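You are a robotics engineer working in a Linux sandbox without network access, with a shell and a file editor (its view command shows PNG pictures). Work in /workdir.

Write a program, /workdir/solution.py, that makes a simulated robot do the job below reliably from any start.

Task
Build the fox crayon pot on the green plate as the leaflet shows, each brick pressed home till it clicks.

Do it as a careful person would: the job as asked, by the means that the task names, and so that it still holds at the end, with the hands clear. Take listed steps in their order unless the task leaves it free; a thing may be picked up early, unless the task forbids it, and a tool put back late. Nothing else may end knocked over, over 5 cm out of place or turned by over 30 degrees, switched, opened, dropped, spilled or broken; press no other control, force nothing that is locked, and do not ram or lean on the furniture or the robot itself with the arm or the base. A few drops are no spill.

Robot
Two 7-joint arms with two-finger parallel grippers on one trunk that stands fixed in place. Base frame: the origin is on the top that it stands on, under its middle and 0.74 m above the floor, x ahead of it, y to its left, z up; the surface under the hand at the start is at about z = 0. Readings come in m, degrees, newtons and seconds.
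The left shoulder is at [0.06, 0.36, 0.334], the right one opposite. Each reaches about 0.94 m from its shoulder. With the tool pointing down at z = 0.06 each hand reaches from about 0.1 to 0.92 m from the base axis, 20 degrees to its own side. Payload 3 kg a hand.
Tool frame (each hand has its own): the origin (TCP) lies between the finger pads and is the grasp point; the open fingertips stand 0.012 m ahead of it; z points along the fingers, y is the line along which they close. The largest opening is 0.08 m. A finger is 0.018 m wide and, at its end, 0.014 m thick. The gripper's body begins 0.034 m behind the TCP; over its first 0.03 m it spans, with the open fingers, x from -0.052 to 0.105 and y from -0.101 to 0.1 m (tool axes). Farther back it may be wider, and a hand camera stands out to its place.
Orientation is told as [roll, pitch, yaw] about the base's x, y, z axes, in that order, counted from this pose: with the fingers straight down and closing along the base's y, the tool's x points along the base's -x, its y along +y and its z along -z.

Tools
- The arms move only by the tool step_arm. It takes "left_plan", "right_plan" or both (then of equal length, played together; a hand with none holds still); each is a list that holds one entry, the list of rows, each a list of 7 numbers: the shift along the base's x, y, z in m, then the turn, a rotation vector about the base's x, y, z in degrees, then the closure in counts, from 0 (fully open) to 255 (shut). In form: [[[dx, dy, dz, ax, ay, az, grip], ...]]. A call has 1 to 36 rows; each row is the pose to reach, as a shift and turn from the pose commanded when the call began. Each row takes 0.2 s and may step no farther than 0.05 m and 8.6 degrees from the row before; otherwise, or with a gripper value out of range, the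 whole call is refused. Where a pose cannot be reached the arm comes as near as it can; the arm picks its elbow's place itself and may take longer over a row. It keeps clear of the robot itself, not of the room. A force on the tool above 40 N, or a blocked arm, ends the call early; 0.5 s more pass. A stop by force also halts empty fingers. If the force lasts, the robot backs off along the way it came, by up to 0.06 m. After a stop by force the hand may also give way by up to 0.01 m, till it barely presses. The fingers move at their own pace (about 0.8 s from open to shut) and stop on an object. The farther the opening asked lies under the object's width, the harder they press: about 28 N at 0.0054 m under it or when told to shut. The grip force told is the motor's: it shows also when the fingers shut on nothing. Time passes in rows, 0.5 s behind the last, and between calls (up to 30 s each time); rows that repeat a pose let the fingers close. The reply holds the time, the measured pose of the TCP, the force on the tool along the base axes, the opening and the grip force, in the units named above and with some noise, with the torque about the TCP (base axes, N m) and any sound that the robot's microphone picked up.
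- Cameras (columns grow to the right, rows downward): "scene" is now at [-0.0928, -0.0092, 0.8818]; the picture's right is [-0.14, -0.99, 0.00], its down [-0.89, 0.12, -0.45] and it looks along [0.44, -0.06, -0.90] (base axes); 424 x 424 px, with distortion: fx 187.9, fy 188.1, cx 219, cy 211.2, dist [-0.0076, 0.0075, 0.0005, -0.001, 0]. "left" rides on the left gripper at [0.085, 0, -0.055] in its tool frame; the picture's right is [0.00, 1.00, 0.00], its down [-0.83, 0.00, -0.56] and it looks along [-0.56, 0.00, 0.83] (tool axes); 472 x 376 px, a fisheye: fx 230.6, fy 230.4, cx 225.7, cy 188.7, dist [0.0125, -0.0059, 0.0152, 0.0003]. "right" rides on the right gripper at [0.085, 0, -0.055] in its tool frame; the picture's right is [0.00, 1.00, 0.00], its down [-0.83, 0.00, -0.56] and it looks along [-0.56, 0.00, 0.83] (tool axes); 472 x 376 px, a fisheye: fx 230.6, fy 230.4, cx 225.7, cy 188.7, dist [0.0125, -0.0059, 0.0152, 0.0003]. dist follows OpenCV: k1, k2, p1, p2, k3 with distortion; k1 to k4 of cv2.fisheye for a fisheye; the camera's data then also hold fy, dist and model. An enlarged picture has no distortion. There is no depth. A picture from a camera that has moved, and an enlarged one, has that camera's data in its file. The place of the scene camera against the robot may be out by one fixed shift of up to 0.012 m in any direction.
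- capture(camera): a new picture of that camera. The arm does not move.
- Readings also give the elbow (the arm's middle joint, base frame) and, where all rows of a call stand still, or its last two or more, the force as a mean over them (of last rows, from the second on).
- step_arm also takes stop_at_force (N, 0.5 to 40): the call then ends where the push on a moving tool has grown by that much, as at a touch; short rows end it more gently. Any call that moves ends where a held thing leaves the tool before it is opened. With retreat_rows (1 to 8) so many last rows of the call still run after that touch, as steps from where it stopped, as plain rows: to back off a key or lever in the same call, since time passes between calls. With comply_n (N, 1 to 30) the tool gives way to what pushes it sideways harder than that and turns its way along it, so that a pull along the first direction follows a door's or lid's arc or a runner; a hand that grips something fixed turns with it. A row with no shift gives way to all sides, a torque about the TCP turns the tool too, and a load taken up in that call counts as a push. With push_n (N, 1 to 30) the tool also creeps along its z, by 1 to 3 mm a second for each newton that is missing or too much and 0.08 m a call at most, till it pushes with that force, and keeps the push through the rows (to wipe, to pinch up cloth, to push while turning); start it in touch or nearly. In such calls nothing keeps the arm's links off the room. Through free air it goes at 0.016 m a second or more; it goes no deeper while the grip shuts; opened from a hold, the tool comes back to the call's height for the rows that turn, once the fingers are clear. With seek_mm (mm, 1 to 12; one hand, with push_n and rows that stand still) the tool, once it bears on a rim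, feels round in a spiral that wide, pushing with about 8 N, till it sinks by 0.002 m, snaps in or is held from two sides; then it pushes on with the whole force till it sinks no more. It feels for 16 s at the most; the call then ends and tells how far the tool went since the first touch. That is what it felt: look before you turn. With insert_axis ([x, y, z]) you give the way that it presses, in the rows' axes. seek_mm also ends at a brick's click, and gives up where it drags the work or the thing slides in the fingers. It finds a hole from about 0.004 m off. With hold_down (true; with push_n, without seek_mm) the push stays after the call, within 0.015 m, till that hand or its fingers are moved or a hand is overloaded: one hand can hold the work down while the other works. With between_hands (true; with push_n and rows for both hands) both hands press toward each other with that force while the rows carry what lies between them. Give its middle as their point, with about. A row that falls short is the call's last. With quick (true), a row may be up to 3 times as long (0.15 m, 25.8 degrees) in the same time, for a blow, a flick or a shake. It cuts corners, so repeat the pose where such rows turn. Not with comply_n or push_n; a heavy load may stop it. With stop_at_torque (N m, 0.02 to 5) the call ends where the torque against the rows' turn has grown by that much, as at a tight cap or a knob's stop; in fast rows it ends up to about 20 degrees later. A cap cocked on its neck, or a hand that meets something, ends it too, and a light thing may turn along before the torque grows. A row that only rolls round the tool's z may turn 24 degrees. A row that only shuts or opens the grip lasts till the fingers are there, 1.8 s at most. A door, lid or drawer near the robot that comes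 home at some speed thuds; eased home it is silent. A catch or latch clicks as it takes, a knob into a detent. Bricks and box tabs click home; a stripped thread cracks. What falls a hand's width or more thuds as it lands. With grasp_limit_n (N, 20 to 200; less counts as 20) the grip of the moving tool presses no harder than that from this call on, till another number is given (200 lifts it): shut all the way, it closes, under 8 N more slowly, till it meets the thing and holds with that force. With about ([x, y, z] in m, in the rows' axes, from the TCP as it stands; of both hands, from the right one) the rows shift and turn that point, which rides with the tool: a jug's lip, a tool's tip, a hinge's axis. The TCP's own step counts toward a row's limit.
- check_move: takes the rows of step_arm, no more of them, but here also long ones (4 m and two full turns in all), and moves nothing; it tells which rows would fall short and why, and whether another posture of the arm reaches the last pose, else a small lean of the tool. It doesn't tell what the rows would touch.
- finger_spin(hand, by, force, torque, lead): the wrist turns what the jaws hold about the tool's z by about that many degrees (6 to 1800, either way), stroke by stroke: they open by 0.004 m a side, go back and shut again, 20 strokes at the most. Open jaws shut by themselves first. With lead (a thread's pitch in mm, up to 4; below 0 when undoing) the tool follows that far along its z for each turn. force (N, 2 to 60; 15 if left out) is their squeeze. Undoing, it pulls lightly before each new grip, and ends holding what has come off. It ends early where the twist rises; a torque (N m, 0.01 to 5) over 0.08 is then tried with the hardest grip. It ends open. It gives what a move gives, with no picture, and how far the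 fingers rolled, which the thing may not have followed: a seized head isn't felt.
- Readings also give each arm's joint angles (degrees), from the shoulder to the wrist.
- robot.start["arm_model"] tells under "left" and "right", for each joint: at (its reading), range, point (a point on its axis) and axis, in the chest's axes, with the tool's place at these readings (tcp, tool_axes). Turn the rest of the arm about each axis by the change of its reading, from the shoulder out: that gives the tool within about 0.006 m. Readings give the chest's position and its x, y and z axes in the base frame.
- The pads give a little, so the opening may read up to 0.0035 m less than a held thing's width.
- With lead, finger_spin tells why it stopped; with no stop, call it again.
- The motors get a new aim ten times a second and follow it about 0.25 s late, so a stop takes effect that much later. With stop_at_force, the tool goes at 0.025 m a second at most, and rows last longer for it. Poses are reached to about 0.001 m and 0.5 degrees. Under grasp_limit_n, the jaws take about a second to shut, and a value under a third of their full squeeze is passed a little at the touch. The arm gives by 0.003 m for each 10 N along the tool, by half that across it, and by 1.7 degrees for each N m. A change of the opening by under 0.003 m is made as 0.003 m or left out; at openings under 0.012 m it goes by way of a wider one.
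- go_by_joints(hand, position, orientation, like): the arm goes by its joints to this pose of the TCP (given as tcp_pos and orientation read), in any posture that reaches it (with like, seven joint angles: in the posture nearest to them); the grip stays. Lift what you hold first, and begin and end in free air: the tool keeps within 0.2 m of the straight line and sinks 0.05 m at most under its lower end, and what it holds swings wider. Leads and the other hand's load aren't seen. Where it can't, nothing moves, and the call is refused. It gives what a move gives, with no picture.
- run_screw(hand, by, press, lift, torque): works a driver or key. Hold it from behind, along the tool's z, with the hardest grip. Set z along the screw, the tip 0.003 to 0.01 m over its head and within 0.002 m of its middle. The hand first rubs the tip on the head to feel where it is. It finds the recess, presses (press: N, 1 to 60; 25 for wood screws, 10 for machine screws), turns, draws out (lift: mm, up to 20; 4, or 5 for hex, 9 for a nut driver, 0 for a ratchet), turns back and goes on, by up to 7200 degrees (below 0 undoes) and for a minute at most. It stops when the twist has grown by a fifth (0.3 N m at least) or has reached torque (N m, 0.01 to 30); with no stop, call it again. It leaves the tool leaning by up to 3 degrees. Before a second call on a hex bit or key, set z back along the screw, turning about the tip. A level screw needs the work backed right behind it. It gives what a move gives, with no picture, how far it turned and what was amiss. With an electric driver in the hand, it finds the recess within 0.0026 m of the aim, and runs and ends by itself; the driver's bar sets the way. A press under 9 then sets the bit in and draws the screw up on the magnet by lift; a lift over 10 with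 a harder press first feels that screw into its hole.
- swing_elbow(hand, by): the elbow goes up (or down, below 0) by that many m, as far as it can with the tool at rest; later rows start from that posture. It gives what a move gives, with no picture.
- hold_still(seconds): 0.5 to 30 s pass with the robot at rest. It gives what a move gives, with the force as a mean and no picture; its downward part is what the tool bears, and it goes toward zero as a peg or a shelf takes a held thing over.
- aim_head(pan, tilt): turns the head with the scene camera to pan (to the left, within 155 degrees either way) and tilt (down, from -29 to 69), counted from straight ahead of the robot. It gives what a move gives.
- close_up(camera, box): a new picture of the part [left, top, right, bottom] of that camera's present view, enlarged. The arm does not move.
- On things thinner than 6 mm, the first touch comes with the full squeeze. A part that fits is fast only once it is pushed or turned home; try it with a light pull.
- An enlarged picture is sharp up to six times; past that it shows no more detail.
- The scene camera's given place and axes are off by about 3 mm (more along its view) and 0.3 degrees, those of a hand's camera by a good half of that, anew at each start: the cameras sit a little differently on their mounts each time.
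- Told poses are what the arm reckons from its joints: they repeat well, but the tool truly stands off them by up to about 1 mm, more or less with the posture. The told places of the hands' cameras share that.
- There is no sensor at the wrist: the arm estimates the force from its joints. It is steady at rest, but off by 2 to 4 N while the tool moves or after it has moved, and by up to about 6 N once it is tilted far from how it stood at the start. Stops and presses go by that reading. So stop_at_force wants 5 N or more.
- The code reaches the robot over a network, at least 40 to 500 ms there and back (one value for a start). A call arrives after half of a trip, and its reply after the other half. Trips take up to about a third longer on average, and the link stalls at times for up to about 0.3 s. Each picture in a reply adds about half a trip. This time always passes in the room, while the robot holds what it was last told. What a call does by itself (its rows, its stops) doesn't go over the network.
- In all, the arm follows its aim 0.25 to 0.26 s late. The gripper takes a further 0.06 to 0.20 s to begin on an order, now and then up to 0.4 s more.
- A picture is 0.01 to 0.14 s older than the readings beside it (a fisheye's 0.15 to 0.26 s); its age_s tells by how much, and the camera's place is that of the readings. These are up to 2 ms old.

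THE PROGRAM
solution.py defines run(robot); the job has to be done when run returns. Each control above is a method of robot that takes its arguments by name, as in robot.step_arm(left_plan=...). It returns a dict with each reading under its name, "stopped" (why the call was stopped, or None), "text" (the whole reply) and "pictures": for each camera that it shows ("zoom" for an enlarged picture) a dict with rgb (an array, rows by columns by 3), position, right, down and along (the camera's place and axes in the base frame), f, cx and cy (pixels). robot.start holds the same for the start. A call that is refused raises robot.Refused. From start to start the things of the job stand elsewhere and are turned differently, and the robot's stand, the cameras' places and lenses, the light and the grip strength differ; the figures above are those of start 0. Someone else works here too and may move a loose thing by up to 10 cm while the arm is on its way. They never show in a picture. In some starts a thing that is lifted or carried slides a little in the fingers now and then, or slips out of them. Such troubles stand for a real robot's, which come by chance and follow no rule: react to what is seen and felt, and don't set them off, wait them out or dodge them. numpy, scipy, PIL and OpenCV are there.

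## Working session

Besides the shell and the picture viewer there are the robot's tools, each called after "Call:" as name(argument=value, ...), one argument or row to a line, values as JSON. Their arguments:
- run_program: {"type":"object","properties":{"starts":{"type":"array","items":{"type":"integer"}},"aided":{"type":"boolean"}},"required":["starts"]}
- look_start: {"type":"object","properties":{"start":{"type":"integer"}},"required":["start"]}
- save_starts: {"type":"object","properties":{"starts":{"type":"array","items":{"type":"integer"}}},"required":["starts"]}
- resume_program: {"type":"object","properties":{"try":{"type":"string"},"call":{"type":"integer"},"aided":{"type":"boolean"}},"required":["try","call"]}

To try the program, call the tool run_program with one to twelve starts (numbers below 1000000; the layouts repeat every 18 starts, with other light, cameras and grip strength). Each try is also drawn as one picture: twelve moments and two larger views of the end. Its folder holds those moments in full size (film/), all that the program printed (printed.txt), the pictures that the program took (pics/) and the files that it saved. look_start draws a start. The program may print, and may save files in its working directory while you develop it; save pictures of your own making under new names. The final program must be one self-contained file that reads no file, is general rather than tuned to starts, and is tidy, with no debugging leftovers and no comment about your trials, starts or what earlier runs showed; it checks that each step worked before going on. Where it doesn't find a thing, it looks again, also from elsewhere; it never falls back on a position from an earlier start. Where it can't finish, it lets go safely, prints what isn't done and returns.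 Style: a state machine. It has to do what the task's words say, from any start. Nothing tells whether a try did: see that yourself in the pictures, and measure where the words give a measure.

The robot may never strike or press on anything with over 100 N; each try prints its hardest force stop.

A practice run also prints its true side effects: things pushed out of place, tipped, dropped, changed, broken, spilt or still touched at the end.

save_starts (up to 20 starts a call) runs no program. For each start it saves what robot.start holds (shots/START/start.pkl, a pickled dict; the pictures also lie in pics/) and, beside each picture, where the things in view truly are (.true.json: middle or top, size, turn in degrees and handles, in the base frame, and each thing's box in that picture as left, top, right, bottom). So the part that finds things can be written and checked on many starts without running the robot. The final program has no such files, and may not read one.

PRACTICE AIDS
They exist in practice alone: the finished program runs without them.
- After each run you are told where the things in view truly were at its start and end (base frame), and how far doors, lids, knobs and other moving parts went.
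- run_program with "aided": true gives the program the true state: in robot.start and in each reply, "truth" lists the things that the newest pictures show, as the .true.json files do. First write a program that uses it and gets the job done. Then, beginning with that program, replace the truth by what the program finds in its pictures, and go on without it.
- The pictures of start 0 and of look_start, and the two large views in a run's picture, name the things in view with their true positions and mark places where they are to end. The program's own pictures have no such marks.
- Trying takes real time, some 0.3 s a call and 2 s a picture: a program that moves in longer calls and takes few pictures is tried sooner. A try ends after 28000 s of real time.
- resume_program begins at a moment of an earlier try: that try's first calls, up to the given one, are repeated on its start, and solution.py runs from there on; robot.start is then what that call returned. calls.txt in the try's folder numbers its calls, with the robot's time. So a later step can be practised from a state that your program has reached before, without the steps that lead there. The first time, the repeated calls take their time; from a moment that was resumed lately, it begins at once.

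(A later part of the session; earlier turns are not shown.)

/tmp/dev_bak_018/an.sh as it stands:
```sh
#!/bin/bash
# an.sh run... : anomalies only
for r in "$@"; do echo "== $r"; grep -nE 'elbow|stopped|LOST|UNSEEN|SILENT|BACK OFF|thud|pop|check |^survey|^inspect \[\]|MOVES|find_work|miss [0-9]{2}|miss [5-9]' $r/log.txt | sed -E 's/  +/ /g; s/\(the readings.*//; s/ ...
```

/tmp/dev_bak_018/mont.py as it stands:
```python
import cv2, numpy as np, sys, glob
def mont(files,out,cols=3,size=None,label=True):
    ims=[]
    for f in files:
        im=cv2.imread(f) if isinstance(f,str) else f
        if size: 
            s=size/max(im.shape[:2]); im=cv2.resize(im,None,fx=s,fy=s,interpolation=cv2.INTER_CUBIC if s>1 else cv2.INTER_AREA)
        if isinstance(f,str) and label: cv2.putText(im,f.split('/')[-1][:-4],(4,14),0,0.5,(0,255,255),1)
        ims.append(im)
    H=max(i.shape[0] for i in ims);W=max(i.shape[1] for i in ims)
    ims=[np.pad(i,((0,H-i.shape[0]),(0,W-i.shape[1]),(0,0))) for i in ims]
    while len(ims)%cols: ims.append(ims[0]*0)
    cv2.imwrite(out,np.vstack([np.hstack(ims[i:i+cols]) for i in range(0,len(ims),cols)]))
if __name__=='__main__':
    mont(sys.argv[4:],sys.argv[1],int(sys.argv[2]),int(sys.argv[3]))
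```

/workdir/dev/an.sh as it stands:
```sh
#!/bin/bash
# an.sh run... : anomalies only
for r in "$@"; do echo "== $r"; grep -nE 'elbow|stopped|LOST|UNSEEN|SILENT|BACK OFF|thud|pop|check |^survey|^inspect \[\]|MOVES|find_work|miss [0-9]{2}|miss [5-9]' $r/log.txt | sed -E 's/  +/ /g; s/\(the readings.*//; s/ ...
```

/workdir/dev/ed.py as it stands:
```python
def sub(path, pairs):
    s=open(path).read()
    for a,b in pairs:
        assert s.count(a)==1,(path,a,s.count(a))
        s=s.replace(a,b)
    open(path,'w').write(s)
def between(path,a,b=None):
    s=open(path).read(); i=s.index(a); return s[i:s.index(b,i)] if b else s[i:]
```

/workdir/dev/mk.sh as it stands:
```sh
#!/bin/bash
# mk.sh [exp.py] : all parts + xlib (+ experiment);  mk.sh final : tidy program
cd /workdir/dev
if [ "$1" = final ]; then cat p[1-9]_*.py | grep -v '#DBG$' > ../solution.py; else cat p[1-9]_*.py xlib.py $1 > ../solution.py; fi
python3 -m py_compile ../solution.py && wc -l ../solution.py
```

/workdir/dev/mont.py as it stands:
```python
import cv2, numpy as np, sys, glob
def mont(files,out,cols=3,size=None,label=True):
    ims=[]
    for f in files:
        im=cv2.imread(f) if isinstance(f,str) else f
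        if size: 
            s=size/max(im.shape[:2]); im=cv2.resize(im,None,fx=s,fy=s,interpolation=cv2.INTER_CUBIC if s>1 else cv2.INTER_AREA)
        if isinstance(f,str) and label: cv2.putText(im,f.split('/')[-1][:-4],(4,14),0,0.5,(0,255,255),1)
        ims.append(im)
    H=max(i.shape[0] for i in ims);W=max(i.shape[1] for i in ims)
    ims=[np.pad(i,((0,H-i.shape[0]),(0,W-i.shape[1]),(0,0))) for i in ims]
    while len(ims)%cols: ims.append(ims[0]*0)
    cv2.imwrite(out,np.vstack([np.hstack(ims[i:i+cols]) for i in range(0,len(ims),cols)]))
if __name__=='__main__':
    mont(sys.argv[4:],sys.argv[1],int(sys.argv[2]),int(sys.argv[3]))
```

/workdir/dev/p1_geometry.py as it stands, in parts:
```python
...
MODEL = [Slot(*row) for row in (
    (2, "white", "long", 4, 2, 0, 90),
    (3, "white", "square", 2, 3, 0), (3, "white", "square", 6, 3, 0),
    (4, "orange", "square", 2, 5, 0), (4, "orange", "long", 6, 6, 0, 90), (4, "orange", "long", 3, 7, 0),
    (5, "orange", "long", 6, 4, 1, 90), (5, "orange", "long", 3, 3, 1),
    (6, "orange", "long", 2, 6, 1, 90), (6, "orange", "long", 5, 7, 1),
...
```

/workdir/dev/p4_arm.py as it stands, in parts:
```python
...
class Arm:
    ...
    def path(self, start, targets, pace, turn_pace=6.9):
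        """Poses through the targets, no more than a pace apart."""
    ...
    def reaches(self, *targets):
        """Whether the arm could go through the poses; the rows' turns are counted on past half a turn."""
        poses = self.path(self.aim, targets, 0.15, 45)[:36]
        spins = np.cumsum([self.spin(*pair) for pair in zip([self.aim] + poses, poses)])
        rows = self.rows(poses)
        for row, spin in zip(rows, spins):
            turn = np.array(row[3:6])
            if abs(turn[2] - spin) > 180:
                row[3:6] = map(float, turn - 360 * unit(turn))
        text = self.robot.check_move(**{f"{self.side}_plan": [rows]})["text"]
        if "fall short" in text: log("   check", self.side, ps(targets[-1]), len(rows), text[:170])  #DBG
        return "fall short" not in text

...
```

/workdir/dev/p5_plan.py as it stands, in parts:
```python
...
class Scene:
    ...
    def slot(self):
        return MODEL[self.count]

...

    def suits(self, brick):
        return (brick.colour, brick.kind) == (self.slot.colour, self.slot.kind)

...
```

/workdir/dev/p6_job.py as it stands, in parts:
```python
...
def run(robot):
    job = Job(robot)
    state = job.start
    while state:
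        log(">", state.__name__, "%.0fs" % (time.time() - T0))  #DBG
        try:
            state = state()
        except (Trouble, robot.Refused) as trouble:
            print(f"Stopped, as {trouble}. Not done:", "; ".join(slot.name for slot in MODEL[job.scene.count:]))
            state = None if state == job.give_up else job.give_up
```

Call:
run_program(
  starts=[19,3,5,6,7,0],
)

```text
start 19: the program ran to its end; ended at 7 s after 8 calls; force stops 0; side effects: none; picture: runs/019_start19/film.png
truly, at the start (base frame, m): green base plate middle [0.278, 0.03, 0.005], turned 120.0 degrees; white two-by-four brick middle [0.353, -0.171, 0.018], turned 63.0 degrees; white two-by-two brick middle [0.472, -0.199, 0.018], turned -114.0 degrees; white two-by-two brick middle [0.169, -0.236, 0.012], turned -150.0 degrees; orange two-by-two brick middle [0.46, -0.362, 0.018], turned -63.0 degrees; orange two-by-four brick middle [0.443, -0.13, 0.018], turned 133.0 degrees; orange two-by-four brick middle [0.295, 0.185, 0.018], turned 103.0 degrees; orange two-by-four brick middle [0.348, -0.28, 0.018], turned 116.0 degrees; orange two-by-four brick middle [0.453, 0.221, 0.018], turned -84.0 degrees; orange two-by-four brick middle [0.224, 0.212, 0.018], turned 173.0 degrees; orange two-by-four brick middle [0.471, -0.277, 0.018], turned -92.0 degrees; black round brick middle [0.468, 0.348, 0.018], turned -161.0 degrees; orange two-by-two brick middle [0.287, 0.354, 0.018], turned -114.0 degrees; orange two-by-four brick middle [0.262, 0.416, 0.018], turned -174.0 degrees; orange two-by-four brick middle [0.373, 0.259, 0.018], turned 90.0 degrees; orange two-by-two brick middle [0.261, -0.363, 0.018], turned 15.0 degrees
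truly, at the end (base frame, m): green base plate middle [0.278, 0.03, 0.005], turned 120.0 degrees; white two-by-four brick middle [0.353, -0.171, 0.018], turned 63.0 degrees; white two-by-two brick middle [0.472, -0.199, 0.018], turned -114.0 degrees; white two-by-two brick middle [0.169, -0.236, 0.012], turned -150.0 degrees; orange two-by-two brick middle [0.46, -0.362, 0.018], turned -63.0 degrees; orange two-by-four brick middle [0.443, -0.13, 0.018], turned 133.0 degrees; orange two-by-four brick middle [0.295, 0.185, 0.018], turned 103.0 degrees; orange two-by-four brick middle [0.348, -0.28, 0.018], turned 116.0 degrees; orange two-by-four brick middle [0.453, 0.221, 0.018], turned -84.0 degrees; orange two-by-four brick middle [0.224, 0.212, 0.018], turned 173.0 degrees; orange two-by-four brick middle [0.471, -0.277, 0.018], turned -92.0 degrees; black round brick middle [0.468, 0.348, 0.018], turned -161.0 degrees; orange two-by-two brick middle [0.287, 0.354, 0.018], turned -114.0 degrees; orange two-by-four brick middle [0.262, 0.416, 0.018], turned -174.0 degrees; orange two-by-four brick middle [0.373, 0.259, 0.018], turned 90.0 degrees; orange two-by-two brick middle [0.261, -0.363, 0.018], turned 15.0 degrees
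Stopped, as the rows must be a list of 1 to 36 entries. Not done: step 2: white long brick at studs (4, 2); step 3: white square brick at studs (2, 3); step 3: white square brick at studs (6, 3); step 4: orange square brick at studs (2, 5); step 4: orange long brick at studs (6, 6); step 4: orange long brick at studs (3, 7); step 5: orange long brick at studs (6, 4); step 5: orange long brick at studs (3, 3); step 6: orange long brick at studs (2, 6); step 6: orange long brick at studs (5, 7); step 7: black round brick at studs (4, 1); step 8: orange long brick at studs (6, 6); step 8: orange long brick at studs (3, 7); step 8: orange square brick at studs (2, 5); step 9: orange square brick at studs (4, 3); step 10: blue round brick at studs (2, 3); step 10: blue round brick at studs (6, 3); step 11: brown slope brick at studs (2, 3); step 11: brown slope brick at studs (6, 3); step 12: white round brick at studs (4, 7)
Stopped, as the rows must be a list of 1 to 36 entries. Not done: step 2: white long brick at studs (4, 2); step 3: white square brick at studs (2, 3); step 3: white square brick at studs (6, 3); step 4: orange square brick at studs (2, 5); step 4: orange long brick at studs (6, 6); step 4: orange long brick at studs (3, 7); step 5: orange long brick at studs (6, 4); step 5: orange long brick at studs (3, 3); step 6: orange long brick at studs (2, 6); step 6: orange long brick at studs (5, 7); step 7: black round brick at studs (4, 1); step 8: orange long brick at studs (6, 6); step 8: orange long brick at studs (3, 7); step 8: orange square brick at studs (2, 5); step 9: orange square brick at studs (4, 3); step 10: blue round brick at studs (2, 3); step 10: blue round brick at studs (6, 3); step 11: brown slope brick at studs (2, 3); step 11: brown slope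 brick at studs (6, 3); step 12: white round brick at studs (4, 7)

start 3: the program ran to its end; ended at 10 s after 9 calls; force stops 0; side effects: none; picture: runs/019_start3/film.png
truly, at the start (base frame, m): green base plate middle [0.34, 0.167, 0.005], turned -87.0 degrees; white two-by-four brick middle [0.424, 0.014, 0.018], turned -116.0 degrees; white two-by-two brick middle [0.322, -0.001, 0.018], turned 128.0 degrees; white two-by-two brick middle [0.16, -0.022, 0.012], turned -151.0 degrees; orange two-by-two brick middle [0.318, -0.095, 0.018], turned 159.0 degrees; orange two-by-four brick middle [0.446, -0.181, 0.018], turned -31.0 degrees; orange two-by-four brick middle [0.309, 0.445, 0.018], turned 87.0 degrees; orange two-by-four brick middle [0.353, -0.161, 0.018], turned 147.0 degrees; orange two-by-four brick middle [0.205, 0.559, 0.016], turned -55.0 degrees; orange two-by-four brick middle [0.229, 0.372, 0.018], turned 5.0 degrees; orange two-by-four brick middle [0.471, -0.111, 0.018], turned 174.0 degrees; black round brick middle [0.382, 0.564, 0.018], turned 141.0 degrees; orange two-by-two brick middle [0.434, 0.325, 0.018], turned 81.0 degrees; orange two-by-four brick middle [0.329, 0.541, 0.018], turned 87.0 degrees; orange two-by-four brick middle [0.368, 0.363, 0.018], turned -104.0 degrees; orange two-by-two brick middle [0.219, -0.229, 0.018], turned -85.0 degrees
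truly, at the end (base frame, m): green base plate middle [0.34, 0.167, 0.005], turned -87.0 degrees; white two-by-four brick middle [0.424, 0.014, 0.018], turned -116.0 degrees; white two-by-two brick middle [0.322, -0.001, 0.018], turned 128.0 degrees; white two-by-two brick middle [0.16, -0.022, 0.012], turned -151.0 degrees; orange two-by-two brick middle [0.318, -0.095, 0.018], turned 159.0 degrees; orange two-by-four brick middle [0.446, -0.181, 0.018], turned -31.0 degrees; orange two-by-four brick middle [0.309, 0.445, 0.018], turned 87.0 degrees; orange two-by-four brick middle [0.353, -0.161, 0.018], turned 147.0 degrees; orange two-by-four brick middle [0.205, 0.559, 0.016], turned -55.0 degrees; orange two-by-four brick middle [0.229, 0.372, 0.018], turned 5.0 degrees; orange two-by-four brick middle [0.471, -0.111, 0.018], turned 174.0 degrees; black round brick middle [0.382, 0.564, 0.018], turned 141.0 degrees; orange two-by-two brick middle [0.434, 0.325, 0.018], turned 81.0 degrees; orange two-by-four brick middle [0.329, 0.541, 0.018], turned 87.0 degrees; orange two-by-four brick middle [0.368, 0.363, 0.018], turned -104.0 degrees; orange two-by-two brick middle [0.219, -0.229, 0.018], turned -85.0 degrees
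Stopped, as the rows must be a list of 1 to 36 entries. Not done: step 2: white long brick at studs (4, 2); step 3: white square brick at studs (2, 3); step 3: white square brick at studs (6, 3); step 4: orange square brick at studs (2, 5); step 4: orange long brick at studs (6, 6); step 4: orange long brick at studs (3, 7); step 5: orange long brick at studs (6, 4); step 5: orange long brick at studs (3, 3); step 6: orange long brick at studs (2, 6); step 6: orange long brick at studs (5, 7); step 7: black round brick at studs (4, 1); step 8: orange long brick at studs (6, 6); step 8: orange long brick at studs (3, 7); step 8: orange square brick at studs (2, 5); step 9: orange square brick at studs (4, 3); step 10: blue round brick at studs (2, 3); step 10: blue round brick at studs (6, 3); step 11: brown slope brick at studs (2, 3); step 11: brown slope brick at studs (6, 3); step 12: white round brick at studs (4, 7)
Stopped, as the rows must be a list of 1 to 36 entries. Not done: step 2: white long brick at studs (4, 2); step 3: white square brick at studs (2, 3); step 3: white square brick at studs (6, 3); step 4: orange square brick at studs (2, 5); step 4: orange long brick at studs (6, 6); step 4: orange long brick at studs (3, 7); step 5: orange long brick at studs (6, 4); step 5: orange long brick at studs (3, 3); step 6: orange long brick at studs (2, 6); step 6: orange long brick at studs (5, 7); step 7: black round brick at studs (4, 1); step 8: orange long brick at studs (6, 6); step 8: orange long brick at studs (3, 7); step 8: orange square brick at studs (2, 5); step 9: orange square brick at studs (4, 3); step 10: blue round brick at studs (2, 3); step 10: blue round brick at studs (6, 3); step 11: brown slope brick at studs (2, 3); step 11: brown slope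 brick at studs (6, 3); step 12: white round brick at studs (4, 7)

start 5: the program ran to its end; ended at 10 s after 8 calls; force stops 0; side effects: none; picture: runs/019_start5/film.png
truly, at the start (base frame, m): green base plate middle [0.358, -0.061, 0.005], turned -153.0 degrees; white two-by-four brick middle [0.334, -0.38, 0.018], turned -52.0 degrees; white two-by-two brick middle [0.41, -0.423, 0.018], turned -108.0 degrees; white two-by-two brick middle [0.106, -0.216, 0.012], turned 92.0 degrees; orange two-by-two brick middle [0.355, -0.222, 0.018], turned -89.0 degrees; orange two-by-four brick middle [0.214, -0.408, 0.018], turned 6.0 degrees; orange two-by-four brick middle [0.472, 0.275, 0.018], turned -82.0 degrees; orange two-by-four brick middle [0.354, -0.3, 0.018], turned -89.0 degrees; orange two-by-four brick middle [0.293, 0.224, 0.018], turned 64.0 degrees; orange two-by-four brick middle [0.21, 0.162, 0.017], turned 115.0 degrees; orange two-by-four brick middle [0.432, -0.313, 0.018], turned -112.0 degrees; black round brick middle [0.416, 0.312, 0.018], turned -160.0 degrees; orange two-by-two brick middle [0.438, 0.193, 0.018], turned 105.0 degrees; orange two-by-four brick middle [0.316, 0.33, 0.018], turned -88.0 degrees; orange two-by-four brick middle [0.306, 0.131, 0.018], turned 86.0 degrees; orange two-by-two brick middle [0.25, -0.346, 0.018], turned 66.0 degrees
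truly, at the end (base frame, m): green base plate middle [0.358, -0.061, 0.005], turned -153.0 degrees; white two-by-four brick middle [0.334, -0.38, 0.018], turned -52.0 degrees; white two-by-two brick middle [0.41, -0.423, 0.018], turned -108.0 degrees; white two-by-two brick middle [0.106, -0.216, 0.012], turned 92.0 degrees; orange two-by-two brick middle [0.355, -0.222, 0.018], turned -89.0 degrees; orange two-by-four brick middle [0.214, -0.408, 0.018], turned 6.0 degrees; orange two-by-four brick middle [0.472, 0.275, 0.018], turned -82.0 degrees; orange two-by-four brick middle [0.354, -0.3, 0.018], turned -89.0 degrees; orange two-by-four brick middle [0.293, 0.224, 0.018], turned 64.0 degrees; orange two-by-four brick middle [0.21, 0.162, 0.017], turned 115.0 degrees; orange two-by-four brick middle [0.432, -0.313, 0.018], turned -112.0 degrees; black round brick middle [0.416, 0.312, 0.018], turned -160.0 degrees; orange two-by-two brick middle [0.438, 0.193, 0.018], turned 105.0 degrees; orange two-by-four brick middle [0.316, 0.33, 0.018], turned -88.0 degrees; orange two-by-four brick middle [0.306, 0.131, 0.018], turned 86.0 degrees; orange two-by-two brick middle [0.25, -0.346, 0.018], turned 66.0 degrees
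Stopped, as the rows must be a list of 1 to 36 entries. Not done: step 2: white long brick at studs (4, 2); step 3: white square brick at studs (2, 3); step 3: white square brick at studs (6, 3); step 4: orange square brick at studs (2, 5); step 4: orange long brick at studs (6, 6); step 4: orange long brick at studs (3, 7); step 5: orange long brick at studs (6, 4); step 5: orange long brick at studs (3, 3); step 6: orange long brick at studs (2, 6); step 6: orange long brick at studs (5, 7); step 7: black round brick at studs (4, 1); step 8: orange long brick at studs (6, 6); step 8: orange long brick at studs (3, 7); step 8: orange square brick at studs (2, 5); step 9: orange square brick at studs (4, 3); step 10: blue round brick at studs (2, 3); step 10: blue round brick at studs (6, 3); step 11: brown slope brick at studs (2, 3); step 11: brown slope brick at studs (6, 3); step 12: white round brick at studs (4, 7)
Stopped, as the rows must be a list of 1 to 36 entries. Not done: step 2: white long brick at studs (4, 2); step 3: white square brick at studs (2, 3); step 3: white square brick at studs (6, 3); step 4: orange square brick at studs (2, 5); step 4: orange long brick at studs (6, 6); step 4: orange long brick at studs (3, 7); step 5: orange long brick at studs (6, 4); step 5: orange long brick at studs (3, 3); step 6: orange long brick at studs (2, 6); step 6: orange long brick at studs (5, 7); step 7: black round brick at studs (4, 1); step 8: orange long brick at studs (6, 6); step 8: orange long brick at studs (3, 7); step 8: orange square brick at studs (2, 5); step 9: orange square brick at studs (4, 3); step 10: blue round brick at studs (2, 3); step 10: blue round brick at studs (6, 3); step 11: brown slope brick at studs (2, 3); step 11: brown slope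 brick at studs (6, 3); step 12: white round brick at studs (4, 7)

start 6: the program ran to its end; ended at 10 s after 8 calls; force stops 0; side effects: none; picture: runs/019_start6/film.png
truly, at the start (base frame, m): green base plate middle [0.358, 0.159, 0.005], turned 151.0 degrees; white two-by-four brick middle [0.319, -0.013, 0.018], turned 89.0 degrees; white two-by-two brick middle [0.471, -0.048, 0.018], turned 3.0 degrees; white two-by-two brick middle [0.157, 0.061, 0.012], turned 130.0 degrees; orange two-by-two brick middle [0.466, 0.003, 0.018], turned -179.0 degrees; orange two-by-four brick middle [0.422, -0.227, 0.018], turned 113.0 degrees; orange two-by-four brick middle [0.261, 0.329, 0.018], turned 176.0 degrees; orange two-by-four brick middle [0.378, -0.075, 0.018], turned -88.0 degrees; orange two-by-four brick middle [0.229, 0.482, 0.018], turned 48.0 degrees; orange two-by-four brick middle [0.235, 0.394, 0.018], turned 146.0 degrees; orange two-by-four brick middle [0.369, -0.145, 0.018], turned 166.0 degrees; black round brick middle [0.379, 0.549, 0.018], turned -88.0 degrees; orange two-by-two brick middle [0.469, 0.32, 0.018], turned 159.0 degrees; orange two-by-four brick middle [0.316, 0.538, 0.018], turned -90.0 degrees; orange two-by-four brick middle [0.397, 0.363, 0.018], turned -27.0 degrees; orange two-by-two brick middle [0.219, -0.211, 0.018], turned 161.0 degrees
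truly, at the end (base frame, m): green base plate middle [0.358, 0.159, 0.005], turned 151.0 degrees; white two-by-four brick middle [0.319, -0.013, 0.018], turned 89.0 degrees; white two-by-two brick middle [0.471, -0.048, 0.018], turned 3.0 degrees; white two-by-two brick middle [0.157, 0.061, 0.012], turned 130.0 degrees; orange two-by-two brick middle [0.466, 0.003, 0.018], turned -179.0 degrees; orange two-by-four brick middle [0.422, -0.227, 0.018], turned 113.0 degrees; orange two-by-four brick middle [0.261, 0.329, 0.018], turned 176.0 degrees; orange two-by-four brick middle [0.378, -0.075, 0.018], turned -88.0 degrees; orange two-by-four brick middle [0.229, 0.482, 0.018], turned 48.0 degrees; orange two-by-four brick middle [0.235, 0.394, 0.018], turned 146.0 degrees; orange two-by-four brick middle [0.369, -0.145, 0.018], turned 166.0 degrees; black round brick middle [0.379, 0.549, 0.018], turned -88.0 degrees; orange two-by-two brick middle [0.469, 0.32, 0.018], turned 159.0 degrees; orange two-by-four brick middle [0.316, 0.538, 0.018], turned -90.0 degrees; orange two-by-four brick middle [0.397, 0.363, 0.018], turned -27.0 degrees; orange two-by-two brick middle [0.219, -0.211, 0.018], turned 161.0 degrees
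Stopped, as the rows must be a list of 1 to 36 entries. Not done: step 2: white long brick at studs (4, 2); step 3: white square brick at studs (2, 3); step 3: white square brick at studs (6, 3); step 4: orange square brick at studs (2, 5); step 4: orange long brick at studs (6, 6); step 4: orange long brick at studs (3, 7); step 5: orange long brick at studs (6, 4); step 5: orange long brick at studs (3, 3); step 6: orange long brick at studs (2, 6); step 6: orange long brick at studs (5, 7); step 7: black round brick at studs (4, 1); step 8: orange long brick at studs (6, 6); step 8: orange long brick at studs (3, 7); step 8: orange square brick at studs (2, 5); step 9: orange square brick at studs (4, 3); step 10: blue round brick at studs (2, 3); step 10: blue round brick at studs (6, 3); step 11: brown slope brick at studs (2, 3); step 11: brown slope brick at studs (6, 3); step 12: white round brick at studs (4, 7)
Stopped, as the rows must be a list of 1 to 36 entries. Not done: step 2: white long brick at studs (4, 2); step 3: white square brick at studs (2, 3); step 3: white square brick at studs (6, 3); step 4: orange square brick at studs (2, 5); step 4: orange long brick at studs (6, 6); step 4: orange long brick at studs (3, 7); step 5: orange long brick at studs (6, 4); step 5: orange long brick at studs (3, 3); step 6: orange long brick at studs (2, 6); step 6: orange long brick at studs (5, 7); step 7: black round brick at studs (4, 1); step 8: orange long brick at studs (6, 6); step 8: orange long brick at studs (3, 7); step 8: orange square brick at studs (2, 5); step 9: orange square brick at studs (4, 3); step 10: blue round brick at studs (2, 3); step 10: blue round brick at studs (6, 3); step 11: brown slope brick at studs (2, 3); step 11: brown slope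 brick at studs (6, 3); step 12: white round brick at studs (4, 7)

start 7: the program ran to its end; ended at 8 s after 8 calls; force stops 0; side effects: none; picture: runs/019_start7/film.png
truly, at the start (base frame, m): green base plate middle [0.362, 0.021, 0.005], turned 111.0 degrees; white two-by-four brick middle [0.319, -0.194, 0.018], turned 146.0 degrees; white two-by-two brick middle [0.307, -0.285, 0.018], turned 8.0 degrees; white two-by-two brick middle [0.174, -0.148, 0.012], turned 107.0 degrees; orange two-by-two brick middle [0.389, -0.146, 0.018], turned 85.0 degrees; orange two-by-four brick middle [0.438, -0.215, 0.018], turned 86.0 degrees; orange two-by-four brick middle [0.343, 0.277, 0.018], turned 125.0 degrees; orange two-by-four brick middle [0.453, -0.369, 0.018], turned -71.0 degrees; orange two-by-four brick middle [0.439, 0.26, 0.018], turned -160.0 degrees; orange two-by-four brick middle [0.251, 0.303, 0.018], turned -114.0 degrees; orange two-by-four brick middle [0.378, -0.322, 0.018], turned -74.0 degrees; black round brick middle [0.394, 0.404, 0.018], turned 18.0 degrees; orange two-by-two brick middle [0.253, 0.216, 0.018], turned 15.0 degrees; orange two-by-four brick middle [0.319, 0.381, 0.018], turned -91.0 degrees; orange two-by-four brick middle [0.404, 0.164, 0.018], turned 110.0 degrees; orange two-by-two brick middle [0.218, -0.33, 0.018], turned 3.0 degrees
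truly, at the end (base frame, m): green base plate middle [0.362, 0.021, 0.005], turned 111.0 degrees; white two-by-four brick middle [0.319, -0.194, 0.018], turned 146.0 degrees; white two-by-two brick middle [0.307, -0.285, 0.018], turned 8.0 degrees; white two-by-two brick middle [0.174, -0.148, 0.012], turned 107.0 degrees; orange two-by-two brick middle [0.389, -0.146, 0.018], turned 85.0 degrees; orange two-by-four brick middle [0.438, -0.215, 0.018], turned 86.0 degrees; orange two-by-four brick middle [0.343, 0.277, 0.018], turned 125.0 degrees; orange two-by-four brick middle [0.453, -0.369, 0.018], turned -71.0 degrees; orange two-by-four brick middle [0.439, 0.26, 0.018], turned -160.0 degrees; orange two-by-four brick middle [0.251, 0.303, 0.018], turned -114.0 degrees; orange two-by-four brick middle [0.378, -0.322, 0.018], turned -74.0 degrees; black round brick middle [0.394, 0.404, 0.018], turned 18.0 degrees; orange two-by-two brick middle [0.253, 0.216, 0.018], turned 15.0 degrees; orange two-by-four brick middle [0.319, 0.381, 0.018], turned -91.0 degrees; orange two-by-four brick middle [0.404, 0.164, 0.018], turned 110.0 degrees; orange two-by-two brick middle [0.218, -0.33, 0.018], turned 3.0 degrees
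Stopped, as the rows must be a list of 1 to 36 entries. Not done: step 2: white long brick at studs (4, 2); step 3: white square brick at studs (2, 3); step 3: white square brick at studs (6, 3); step 4: orange square brick at studs (2, 5); step 4: orange long brick at studs (6, 6); step 4: orange long brick at studs (3, 7); step 5: orange long brick at studs (6, 4); step 5: orange long brick at studs (3, 3); step 6: orange long brick at studs (2, 6); step 6: orange long brick at studs (5, 7); step 7: black round brick at studs (4, 1); step 8: orange long brick at studs (6, 6); step 8: orange long brick at studs (3, 7); step 8: orange square brick at studs (2, 5); step 9: orange square brick at studs (4, 3); step 10: blue round brick at studs (2, 3); step 10: blue round brick at studs (6, 3); step 11: brown slope brick at studs (2, 3); step 11: brown slope brick at studs (6, 3); step 12: white round brick at studs (4, 7)
Stopped, as the rows must be a list of 1 to 36 entries. Not done: step 2: white long brick at studs (4, 2); step 3: white square brick at studs (2, 3); step 3: white square brick at studs (6, 3); step 4: orange square brick at studs (2, 5); step 4: orange long brick at studs (6, 6); step 4: orange long brick at studs (3, 7); step 5: orange long brick at studs (6, 4); step 5: orange long brick at studs (3, 3); step 6: orange long brick at studs (2, 6); step 6: orange long brick at studs (5, 7); step 7: black round brick at studs (4, 1); step 8: orange long brick at studs (6, 6); step 8: orange long brick at studs (3, 7); step 8: orange square brick at studs (2, 5); step 9: orange square brick at studs (4, 3); step 10: blue round brick at studs (2, 3); step 10: blue round brick at studs (6, 3); step 11: brown slope brick at studs (2, 3); step 11: brown slope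 brick at studs (6, 3); step 12: white round brick at studs (4, 7)

start 0: the program ran to its end; ended at 8 s after 8 calls; force stops 0; side effects: none; picture: runs/019_start0/film.png
truly, at the start (base frame, m): green base plate middle [0.398, -0.04, 0.005], turned -22.0 degrees; white two-by-four brick middle [0.319, -0.213, 0.018], turned 89.0 degrees; white two-by-two brick middle [0.454, -0.401, 0.018], turned -50.0 degrees; white two-by-two brick middle [0.176, -0.168, 0.012], turned -101.0 degrees; orange two-by-two brick middle [0.371, -0.302, 0.018], turned -151.0 degrees; orange two-by-four brick middle [0.461, -0.258, 0.018], turned 88.0 degrees; orange two-by-four brick middle [0.305, 0.172, 0.018], turned 92.0 degrees; orange two-by-four brick middle [0.242, -0.423, 0.018], turned 109.0 degrees; orange two-by-four brick middle [0.24, 0.287, 0.018], turned 13.0 degrees; orange two-by-four brick middle [0.222, 0.209, 0.018], turned -43.0 degrees; orange two-by-four brick middle [0.263, -0.329, 0.018], turned -27.0 degrees; black round brick middle [0.378, 0.343, 0.018], turned -86.0 degrees; orange two-by-two brick middle [0.45, 0.173, 0.018], turned -34.0 degrees; orange two-by-four brick middle [0.381, 0.117, 0.018], turned -8.0 degrees; orange two-by-four brick middle [0.38, 0.203, 0.018], turned 93.0 degrees; orange two-by-two brick middle [0.346, -0.428, 0.018], turned 178.0 degrees
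truly, at the end (base frame, m): green base plate middle [0.398, -0.04, 0.005], turned -22.0 degrees; white two-by-four brick middle [0.319, -0.213, 0.018], turned 89.0 degrees; white two-by-two brick middle [0.454, -0.401, 0.018], turned -50.0 degrees; white two-by-two brick middle [0.176, -0.168, 0.012], turned -101.0 degrees; orange two-by-two brick middle [0.371, -0.302, 0.018], turned -151.0 degrees; orange two-by-four brick middle [0.461, -0.258, 0.018], turned 88.0 degrees; orange two-by-four brick middle [0.305, 0.172, 0.018], turned 92.0 degrees; orange two-by-four brick middle [0.242, -0.423, 0.018], turned 109.0 degrees; orange two-by-four brick middle [0.24, 0.287, 0.018], turned 13.0 degrees; orange two-by-four brick middle [0.222, 0.209, 0.018], turned -43.0 degrees; orange two-by-four brick middle [0.263, -0.329, 0.018], turned -27.0 degrees; black round brick middle [0.378, 0.343, 0.018], turned -86.0 degrees; orange two-by-two brick middle [0.45, 0.173, 0.018], turned -34.0 degrees; orange two-by-four brick middle [0.381, 0.117, 0.018], turned -8.0 degrees; orange two-by-four brick middle [0.38, 0.203, 0.018], turned 93.0 degrees; orange two-by-two brick middle [0.346, -0.428, 0.018], turned 178.0 degrees
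Stopped, as the rows must be a list of 1 to 36 entries. Not done: step 2: white long brick at studs (4, 2); step 3: white square brick at studs (2, 3); step 3: white square brick at studs (6, 3); step 4: orange square brick at studs (2, 5); step 4: orange long brick at studs (6, 6); step 4: orange long brick at studs (3, 7); step 5: orange long brick at studs (6, 4); step 5: orange long brick at studs (3, 3); step 6: orange long brick at studs (2, 6); step 6: orange long brick at studs (5, 7); step 7: black round brick at studs (4, 1); step 8: orange long brick at studs (6, 6); step 8: orange long brick at studs (3, 7); step 8: orange square brick at studs (2, 5); step 9: orange square brick at studs (4, 3); step 10: blue round brick at studs (2, 3); step 10: blue round brick at studs (6, 3); step 11: brown slope brick at studs (2, 3); step 11: brown slope brick at studs (6, 3); step 12: white round brick at studs (4, 7)
Stopped, as the rows must be a list of 1 to 36 entries. Not done: step 2: white long brick at studs (4, 2); step 3: white square brick at studs (2, 3); step 3: white square brick at studs (6, 3); step 4: orange square brick at studs (2, 5); step 4: orange long brick at studs (6, 6); step 4: orange long brick at studs (3, 7); step 5: orange long brick at studs (6, 4); step 5: orange long brick at studs (3, 3); step 6: orange long brick at studs (2, 6); step 6: orange long brick at studs (5, 7); step 7: black round brick at studs (4, 1); step 8: orange long brick at studs (6, 6); step 8: orange long brick at studs (3, 7); step 8: orange square brick at studs (2, 5); step 9: orange square brick at studs (4, 3); step 10: blue round brick at studs (2, 3); step 10: blue round brick at studs (6, 3); step 11: brown slope brick at studs (2, 3); step 11: brown slope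 brick at studs (6, 3); step 12: white round brick at studs (4, 7)
```

```bash
cd /workdir/dev && python3 - <<'E'
from ed import *
sub('p4_arm.py',[("        poses = self.path(self.aim, targets, 0.15, 45)[:36]\n","        poses = self.path(self.aim, targets, 0.15, 45)[:36] or [self.aim]\n")])
sub('p6_job.py',[("""            print(f"Stopped, as {trouble}. Not done:", "; ".join(slot.name for slot in MODEL[job.scene.count:]))
""","""            print(f"Stopped, as {trouble}. Not done: {job.scene.left_to_do()}.")
""")])
sub('p5_plan.py',[("    def suits(self",'''    def left_to_do(self):
        if self.count == len(MODEL):
            return "the last look, and taking the hands clear"
        return f"{self.slot.name}, and the {len(MODEL) - self.count - 1} bricks after it"

    def suits(self''')])
E
./mk.sh
```

```text
1623 ../solution.py
```

Call:
run_program(
  starts=[19],
)

```text
start 19: the program ran to its end; ended at 911 s after 710 calls; force stops 1, the hardest at 40 N; side effects: none; picture: runs/020_start19/film.png
truly, at the start (base frame, m): green base plate middle [0.278, 0.03, 0.005], turned 120.0 degrees; white two-by-four brick middle [0.353, -0.171, 0.018], turned 63.0 degrees; white two-by-two brick middle [0.472, -0.199, 0.018], turned -114.0 degrees; white two-by-two brick middle [0.169, -0.236, 0.012], turned -150.0 degrees; orange two-by-two brick middle [0.46, -0.362, 0.018], turned -63.0 degrees; orange two-by-four brick middle [0.443, -0.13, 0.018], turned 133.0 degrees; orange two-by-four brick middle [0.295, 0.185, 0.018], turned 103.0 degrees; orange two-by-four brick middle [0.348, -0.28, 0.018], turned 116.0 degrees; orange two-by-four brick middle [0.453, 0.221, 0.018], turned -84.0 degrees; orange two-by-four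 brick middle [0.224, 0.212, 0.018], turned 173.0 degrees; orange two-by-four brick middle [0.471, -0.277, 0.018], turned -92.0 degrees; black round brick middle [0.468, 0.348, 0.018], turned -161.0 degrees; orange two-by-two brick middle [0.287, 0.354, 0.018], turned -114.0 degrees; orange two-by-four brick middle [0.262, 0.416, 0.018], turned -174.0 degrees; orange two-by-four brick middle [0.373, 0.259, 0.018], turned 90.0 degrees; orange two-by-two brick middle [0.261, -0.363, 0.018], turned 15.0 degrees
truly, at the end (base frame, m): green base plate middle [0.285, 0.029, 0.005], turned 118.0 degrees; white two-by-four brick middle [0.257, 0.014, 0.018], turned 28.0 degrees; white two-by-two brick middle [0.255, 0.05, 0.018], turned 28.0 degrees; white two-by-two brick middle [0.286, -0.006, 0.018], turned -62.0 degrees; orange two-by-two brick middle [0.284, 0.065, 0.018], turned -62.0 degrees; orange two-by-four brick middle [0.3, 0.001, 0.037], turned 28.0 degrees; orange two-by-four brick middle [0.328, 0.017, 0.018], turned 28.0 degrees; orange two-by-four brick middle [0.263, 0.036, 0.037], turned 118.0 degrees; orange two-by-four brick middle [0.328, 0.017, 0.057], turned -152.0 degrees; orange two-by-four brick middle [0.298, 0.073, 0.037], turned 28.0 degrees; orange two-by-four brick middle [0.335, 0.038, 0.037], turned -62.0 degrees; black round brick middle [0.243, 0.007, 0.037], turned 118.0 degrees; orange two-by-two brick middle [0.284, 0.065, 0.057], turned 28.0 degrees; orange two-by-four brick middle [0.319, 0.066, 0.057], turned 119.0 degrees; orange two-by-four brick middle [0.319, 0.066, 0.018], turned 118.0 degrees; orange two-by-two brick middle [0.271, 0.022, 0.057], turned -152.0 degrees
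Stopped, as finding the brick did not work in 3 tries. Not done: step 11: brown slope brick at studs (6, 3), and the 1 bricks after it.
```

```bash
cd /workdir && N=40 dev/an.sh runs/020_start19; grep "joints" runs/020_start19/log.txt | head -12 | cut -c1-170; grep -c joints runs/020_start19/log.txt; grep -n "DONE step 11" -A30 runs/020_start19/log.txt | cut -c1-220
```

```text
== runs/020_start19
4:find_work (278.39 29.39 -3.18) y-59.96 t(-0.25 -0.38) [np.float64(0.9)]
17: elbow right [-0.0249, -0.4437, 0.638] [0.36, -0.3907, 0.2999]
21:survey [('blackround', 1), ('blueround', 2), ('brownslope', 2), ('orangelong', 8), ('orangesquare', 3), ('whitelong', 1), ('whiteround', 1), ('whitesquare', 2)]
100: elbow left [-0.0979, 0.517, 0.5727] [0.38, 0.5502, 0.4]
259: 486.6 left [0.2399, 0.0056, 0.0454] miss 0.0 F [0.2, 0.5, -2.1] w 0.0301 click stopped in row 6 (left hand): force passed its limit at 40 N 
360: elbow right [-0.096, -0.5371, 0.5598] [0.3799, -0.501, 0.3995]
366:grasp right MOVES blue round hold (-0.00 -10.86 23.15) y90.00 t(-0.00 -32.00) w 31.7 open 47.7 stretch 0.636 wind 42
372: elbow right [-0.0831, -0.587, 0.5209] [0.38, -0.5008, 0.3993]
407: 790.1 left [0.3081, 0.214, 0.1009] miss 0.0 F [0.6, -0.6, -2.0] w 0.0 stopped in row 17 (left hand): the held thing left the tool; the commanded pose is now the meas
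409:LOST [0.3081 0.214 0.0192]
435:survey [('whiteround', 1)]
444:survey [('whiteround', 1)]
451:survey [('whiteround', 1)]
   joints left [16.0, -17.2, 27.3, 140.2, 9.4, 55.5, 36.8] -> [42.4, -15.3, 1.8, 140.4, 0.5, 54.9, 43.8] 1.5s
   joints left [37.7, 2.3, 21.2, 157.1, -2.6, 20.9, -88.6] -> [54.4, 2.2, 5.0, 157.1, -0.7, 20.9, -89.9] 1.2s
   joints left [-10.2, -35.6, -17.0, 140.9, -10.1, 73.6, -21.3] -> [-30.7, -33.8, 0.0, 141.1, 0.1, 72.7, -30.8] 1.4s
   joints right [18.4, 12.3, 37.6, 145.4, -17.4, 25.8, 71.2] -> [87.4, 11.0, -27.0, 145.5, 11.4, 25.3, 50.6] 2.7s
   joints right [25.5, -33.2, -28.2, 149.6, -13.7, 81.2, 8.7] -> [-4.8, -29.3, 0.0, 150.0, -1.7, 79.3, -4.3] 1.7s
   joints left [-13.0, -26.3, 37.8, 142.3, 22.6, 80.0, 11.2] -> [27.9, -20.9, -0.2, 143.3, 9.3, 75.3, 24.1] 2.0s
   joints left [9.6, -29.7, -21.8, 148.5, -13.4, 80.0, -2.9] -> [-14.3, -27.6, 0.5, 148.8, -4.6, 78.3, -12.2] 1.4s
   joints left [31.5, 31.0, 32.3, 107.5, -21.7, 47.9, 13.8] -> [59.6, 26.6, 1.6, 108.3, -0.7, 45.2, 0.5] 1.7s
   joints right [2.5, -19.8, 49.6, 160.7, 14.1, 68.9, -12.6] -> [47.2, -13.4, 2.0, 161.2, 0.4, 67.2, -0.5] 2.1s
   joints right [12.9, -44.4, -28.9, 143.2, -20.2, 78.4, -4.3] -> [-23.7, -38.3, 0.0, 144.3, -0.1, 73.8, -23.8] 1.8s
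   joints left [29.6, -52.4, -45.1, 138.6, -34.3, 84.9, 1.6] -> [-31.3, -33.7, 0.5, 141.1, 0.3, 72.6, -30.8] 2.5s
   joints right [-15.2, -1.7, 15.2, 150.4, 1.3, 31.4, -1.1] -> [-15.2, -1.7, 15.2, 150.4, 1.3, 31.4, -1.2] 1.2s
46
427:DONE step 11: brown slope brick at studs (2, 3) clicked 825.5
428-> choose 1081s
429-> survey 1081s
430-   joints left [-5.3, -36.4, -20.9, 140.7, -12.7, 74.1, -18.9] -> [-31.4, -33.8, 0.5, 141.1, 0.3, 72.6, -31.1] 1.5s
431-   joints right [3.2, -17.5, 29.7, 137.7, 19.0, 76.5, 23.0] -> [44.4, -15.6, -9.3, 138.4, 9.5, 73.6, 31.8] 2.0s
432-   joints right [24.9, -33.1, -27.6, 149.7, -13.5, 81.2, 8.4] -> [-4.8, -29.5, 0.0, 150.3, -1.7, 78.9, -4.2] 1.6s
433-   joints left [-13.0, -26.3, 37.8, 142.4, 22.7, 79.9, 10.9] -> [28.0, -20.9, -0.3, 143.5, 9.4, 75.3, 23.9] 1.9s
434-   joints left [9.3, -29.6, -21.7, 148.4, -13.2, 79.8, -3.2] -> [-14.0, -27.7, 0.2, 148.9, -4.7, 78.1, -12.1] 1.4s
435-survey [('whiteround', 1)]
436-    white round (417.93 -268.65 3.77) y48.90 t(-0.56 -0.56) 0.87 [[0.0, 0.0, 0.0, 0.0, 0.99], [0.0, 0.0, 0.0, 0.0, 0.96], [0.0, 0.0, 0.0, 0.0, 1.0], [0.0, 0.0, 0.0, 0.0, 0.96], [0.0, 0.0, 0.0, 0.0, 0.99]]
437-> choose 1120s
438-> survey 1120s
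439-   joints right [12.3, -6.6, 28.9, 133.0, 17.1, 69.2, 32.3] -> [45.6, -5.9, -3.7, 133.2, 13.7, 68.3, 35.2] 1.8s
440-   joints right [27.3, -28.7, -20.6, 152.9, -6.3, 74.2, 13.7] -> [6.3, -26.9, -0.1, 152.9, 2.1, 73.9, 5.4] 1.4s
441-   joints right [-4.8, -39.9, -15.3, 144.1, -10.2, 74.9, -14.2] -> [-23.8, -38.3, 0.1, 144.2, 0.0, 73.9, -24.0] 1.3s
442-   joints left [0.2, -24.7, 17.5, 150.0, 13.1, 73.7, 9.2] -> [17.8, -23.5, 0.5, 150.2, 6.9, 72.5, 15.1] 1.3s
443-   joints left [-2.3, -22.4, -20.8, 147.8, -15.2, 73.0, -13.4] -> [-23.5, -21.0, -0.4, 148.0, -8.4, 71.5, -19.8] 1.4s
444-survey [('whiteround', 1)]
445-    white round (417.71 -269.21 4.51) y48.90 t(-0.64 -0.32) 0.91 [[0.0, 0.0, 0.0, 0.0, 1.0], [0.0, 0.0, 0.0, 0.0, 0.99], [0.0, 0.0, 0.0, 0.0, 0.96], [0.0, 0.0, 0.0, 0.0, 1.0], [0.0, 0.0, 0.0, 0.0, 0.96], [0.0, 0.0, 0
446-> choose 1155s
447-> survey 1155s
448-   joints right [-6.1, -19.1, 32.3, 148.2, 19.4, 68.5, 12.6] -> [12.9, -16.8, 13.6, 148.6, 13.6, 66.8, 17.7] 1.3s
449-   joints left [-0.4, -11.3, 36.2, 141.4, 19.4, 66.2, 23.5] -> [46.5, -9.3, -10.1, 141.8, 11.2, 64.1, 30.3] 2.2s
450-   joints left [24.6, -27.4, -27.9, 155.3, -12.6, 70.1, 8.1] -> [-7.1, -24.2, 4.1, 155.4, 0.5, 68.7, -4.0] 1.6s
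451-survey [('whiteround', 1)]
452-    white round (417.41 -270.11 4.50) y49.06 t(-0.62 0.07) 0.88 [[0.0, 0.0, 0.0, 0.0, 1.0], [0.0, 0.0, 0.0, 0.0, 1.0], [0.0, 0.0, 0.0, 0.0, 0.99], [0.0, 0.0, 0.0, 0.0, 0.96], [0.0, 0.0, 0.0, 0.0, 1.0], [0.0, 0.0, 0.0
453-> choose 1189s
454-> survey 1189s
455-> give_up 1189s
```

```bash
cd /workdir && sed -n 398,412p runs/020_start19/log.txt | cut -c1-200; ls runs/020_start19/*lost*; ls runs/020_start19/pics | grep -c zoom.png; tail -3 runs/020_start19/calls.txt | cut -c1-200; grep -n "790\.\|79[0-9]\.[0-9]" runs/020_start19/calls.txt | cut -c1-140 | head; python3 dev/mont.py /tmp/m.png 2 700 runs/020_start19/*lost* runs/020_start19/film/11*
```

```text
inspect [('brown', 'slope', '(453.06 293.28 3.29) y68.77 t(0.23 -0.43)', np.float64(0.82))]
> choose 1009s
> inspect 1009s
inspect [('brown', 'slope', '(266.52 302.75 4.02) y-177.29 t(0.69 -0.62)', np.float64(0.79))]
> choose 1012s
> grasp 1013s
grasp left builds brown slope hold (-8.11 0.00 22.12) y180.00 t(-15.00 0.00) w 31.7 open 47.7 stretch 0.210 wind 63
   close (267.68 302.91 5.26) y-177.51 t(0.41 -0.10) 0.91 [1.2 0.2 1.2]
> carry 1022s
       790.1 left [0.3081, 0.214, 0.1009] miss 0.0 F [0.6, -0.6, -2.0] w 0.0  stopped in row 17 (left hand): the held thing left the tool; the commanded pose is now the measured one 
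> look_for_lost 1027s
LOST [0.3081 0.214  0.0192]
   joints left [-42.8, -56.0, 72.0, 149.9, 46.6, 80.9, -40.0] -> [24.3, -18.3, 6.4, 154.0, 2.1, 59.9, -1.7] 2.6s
> choose 1035s
> inspect 1035s
runs/020_start19/114_lost.jpg
221
708 908.2 s close_up
709 908.3 s check_move
710 910.5 s step_arm
559:559 790.1 s step_arm
560:560 791.3 s step_arm
561:561 792.9 s step_arm
562:562 792.9 s check_move
563:563 795.9 s step_arm
564:564 798.5 s go_by_joints
565:565 798.6 s close_up
566:566 799.1 s check_move
```

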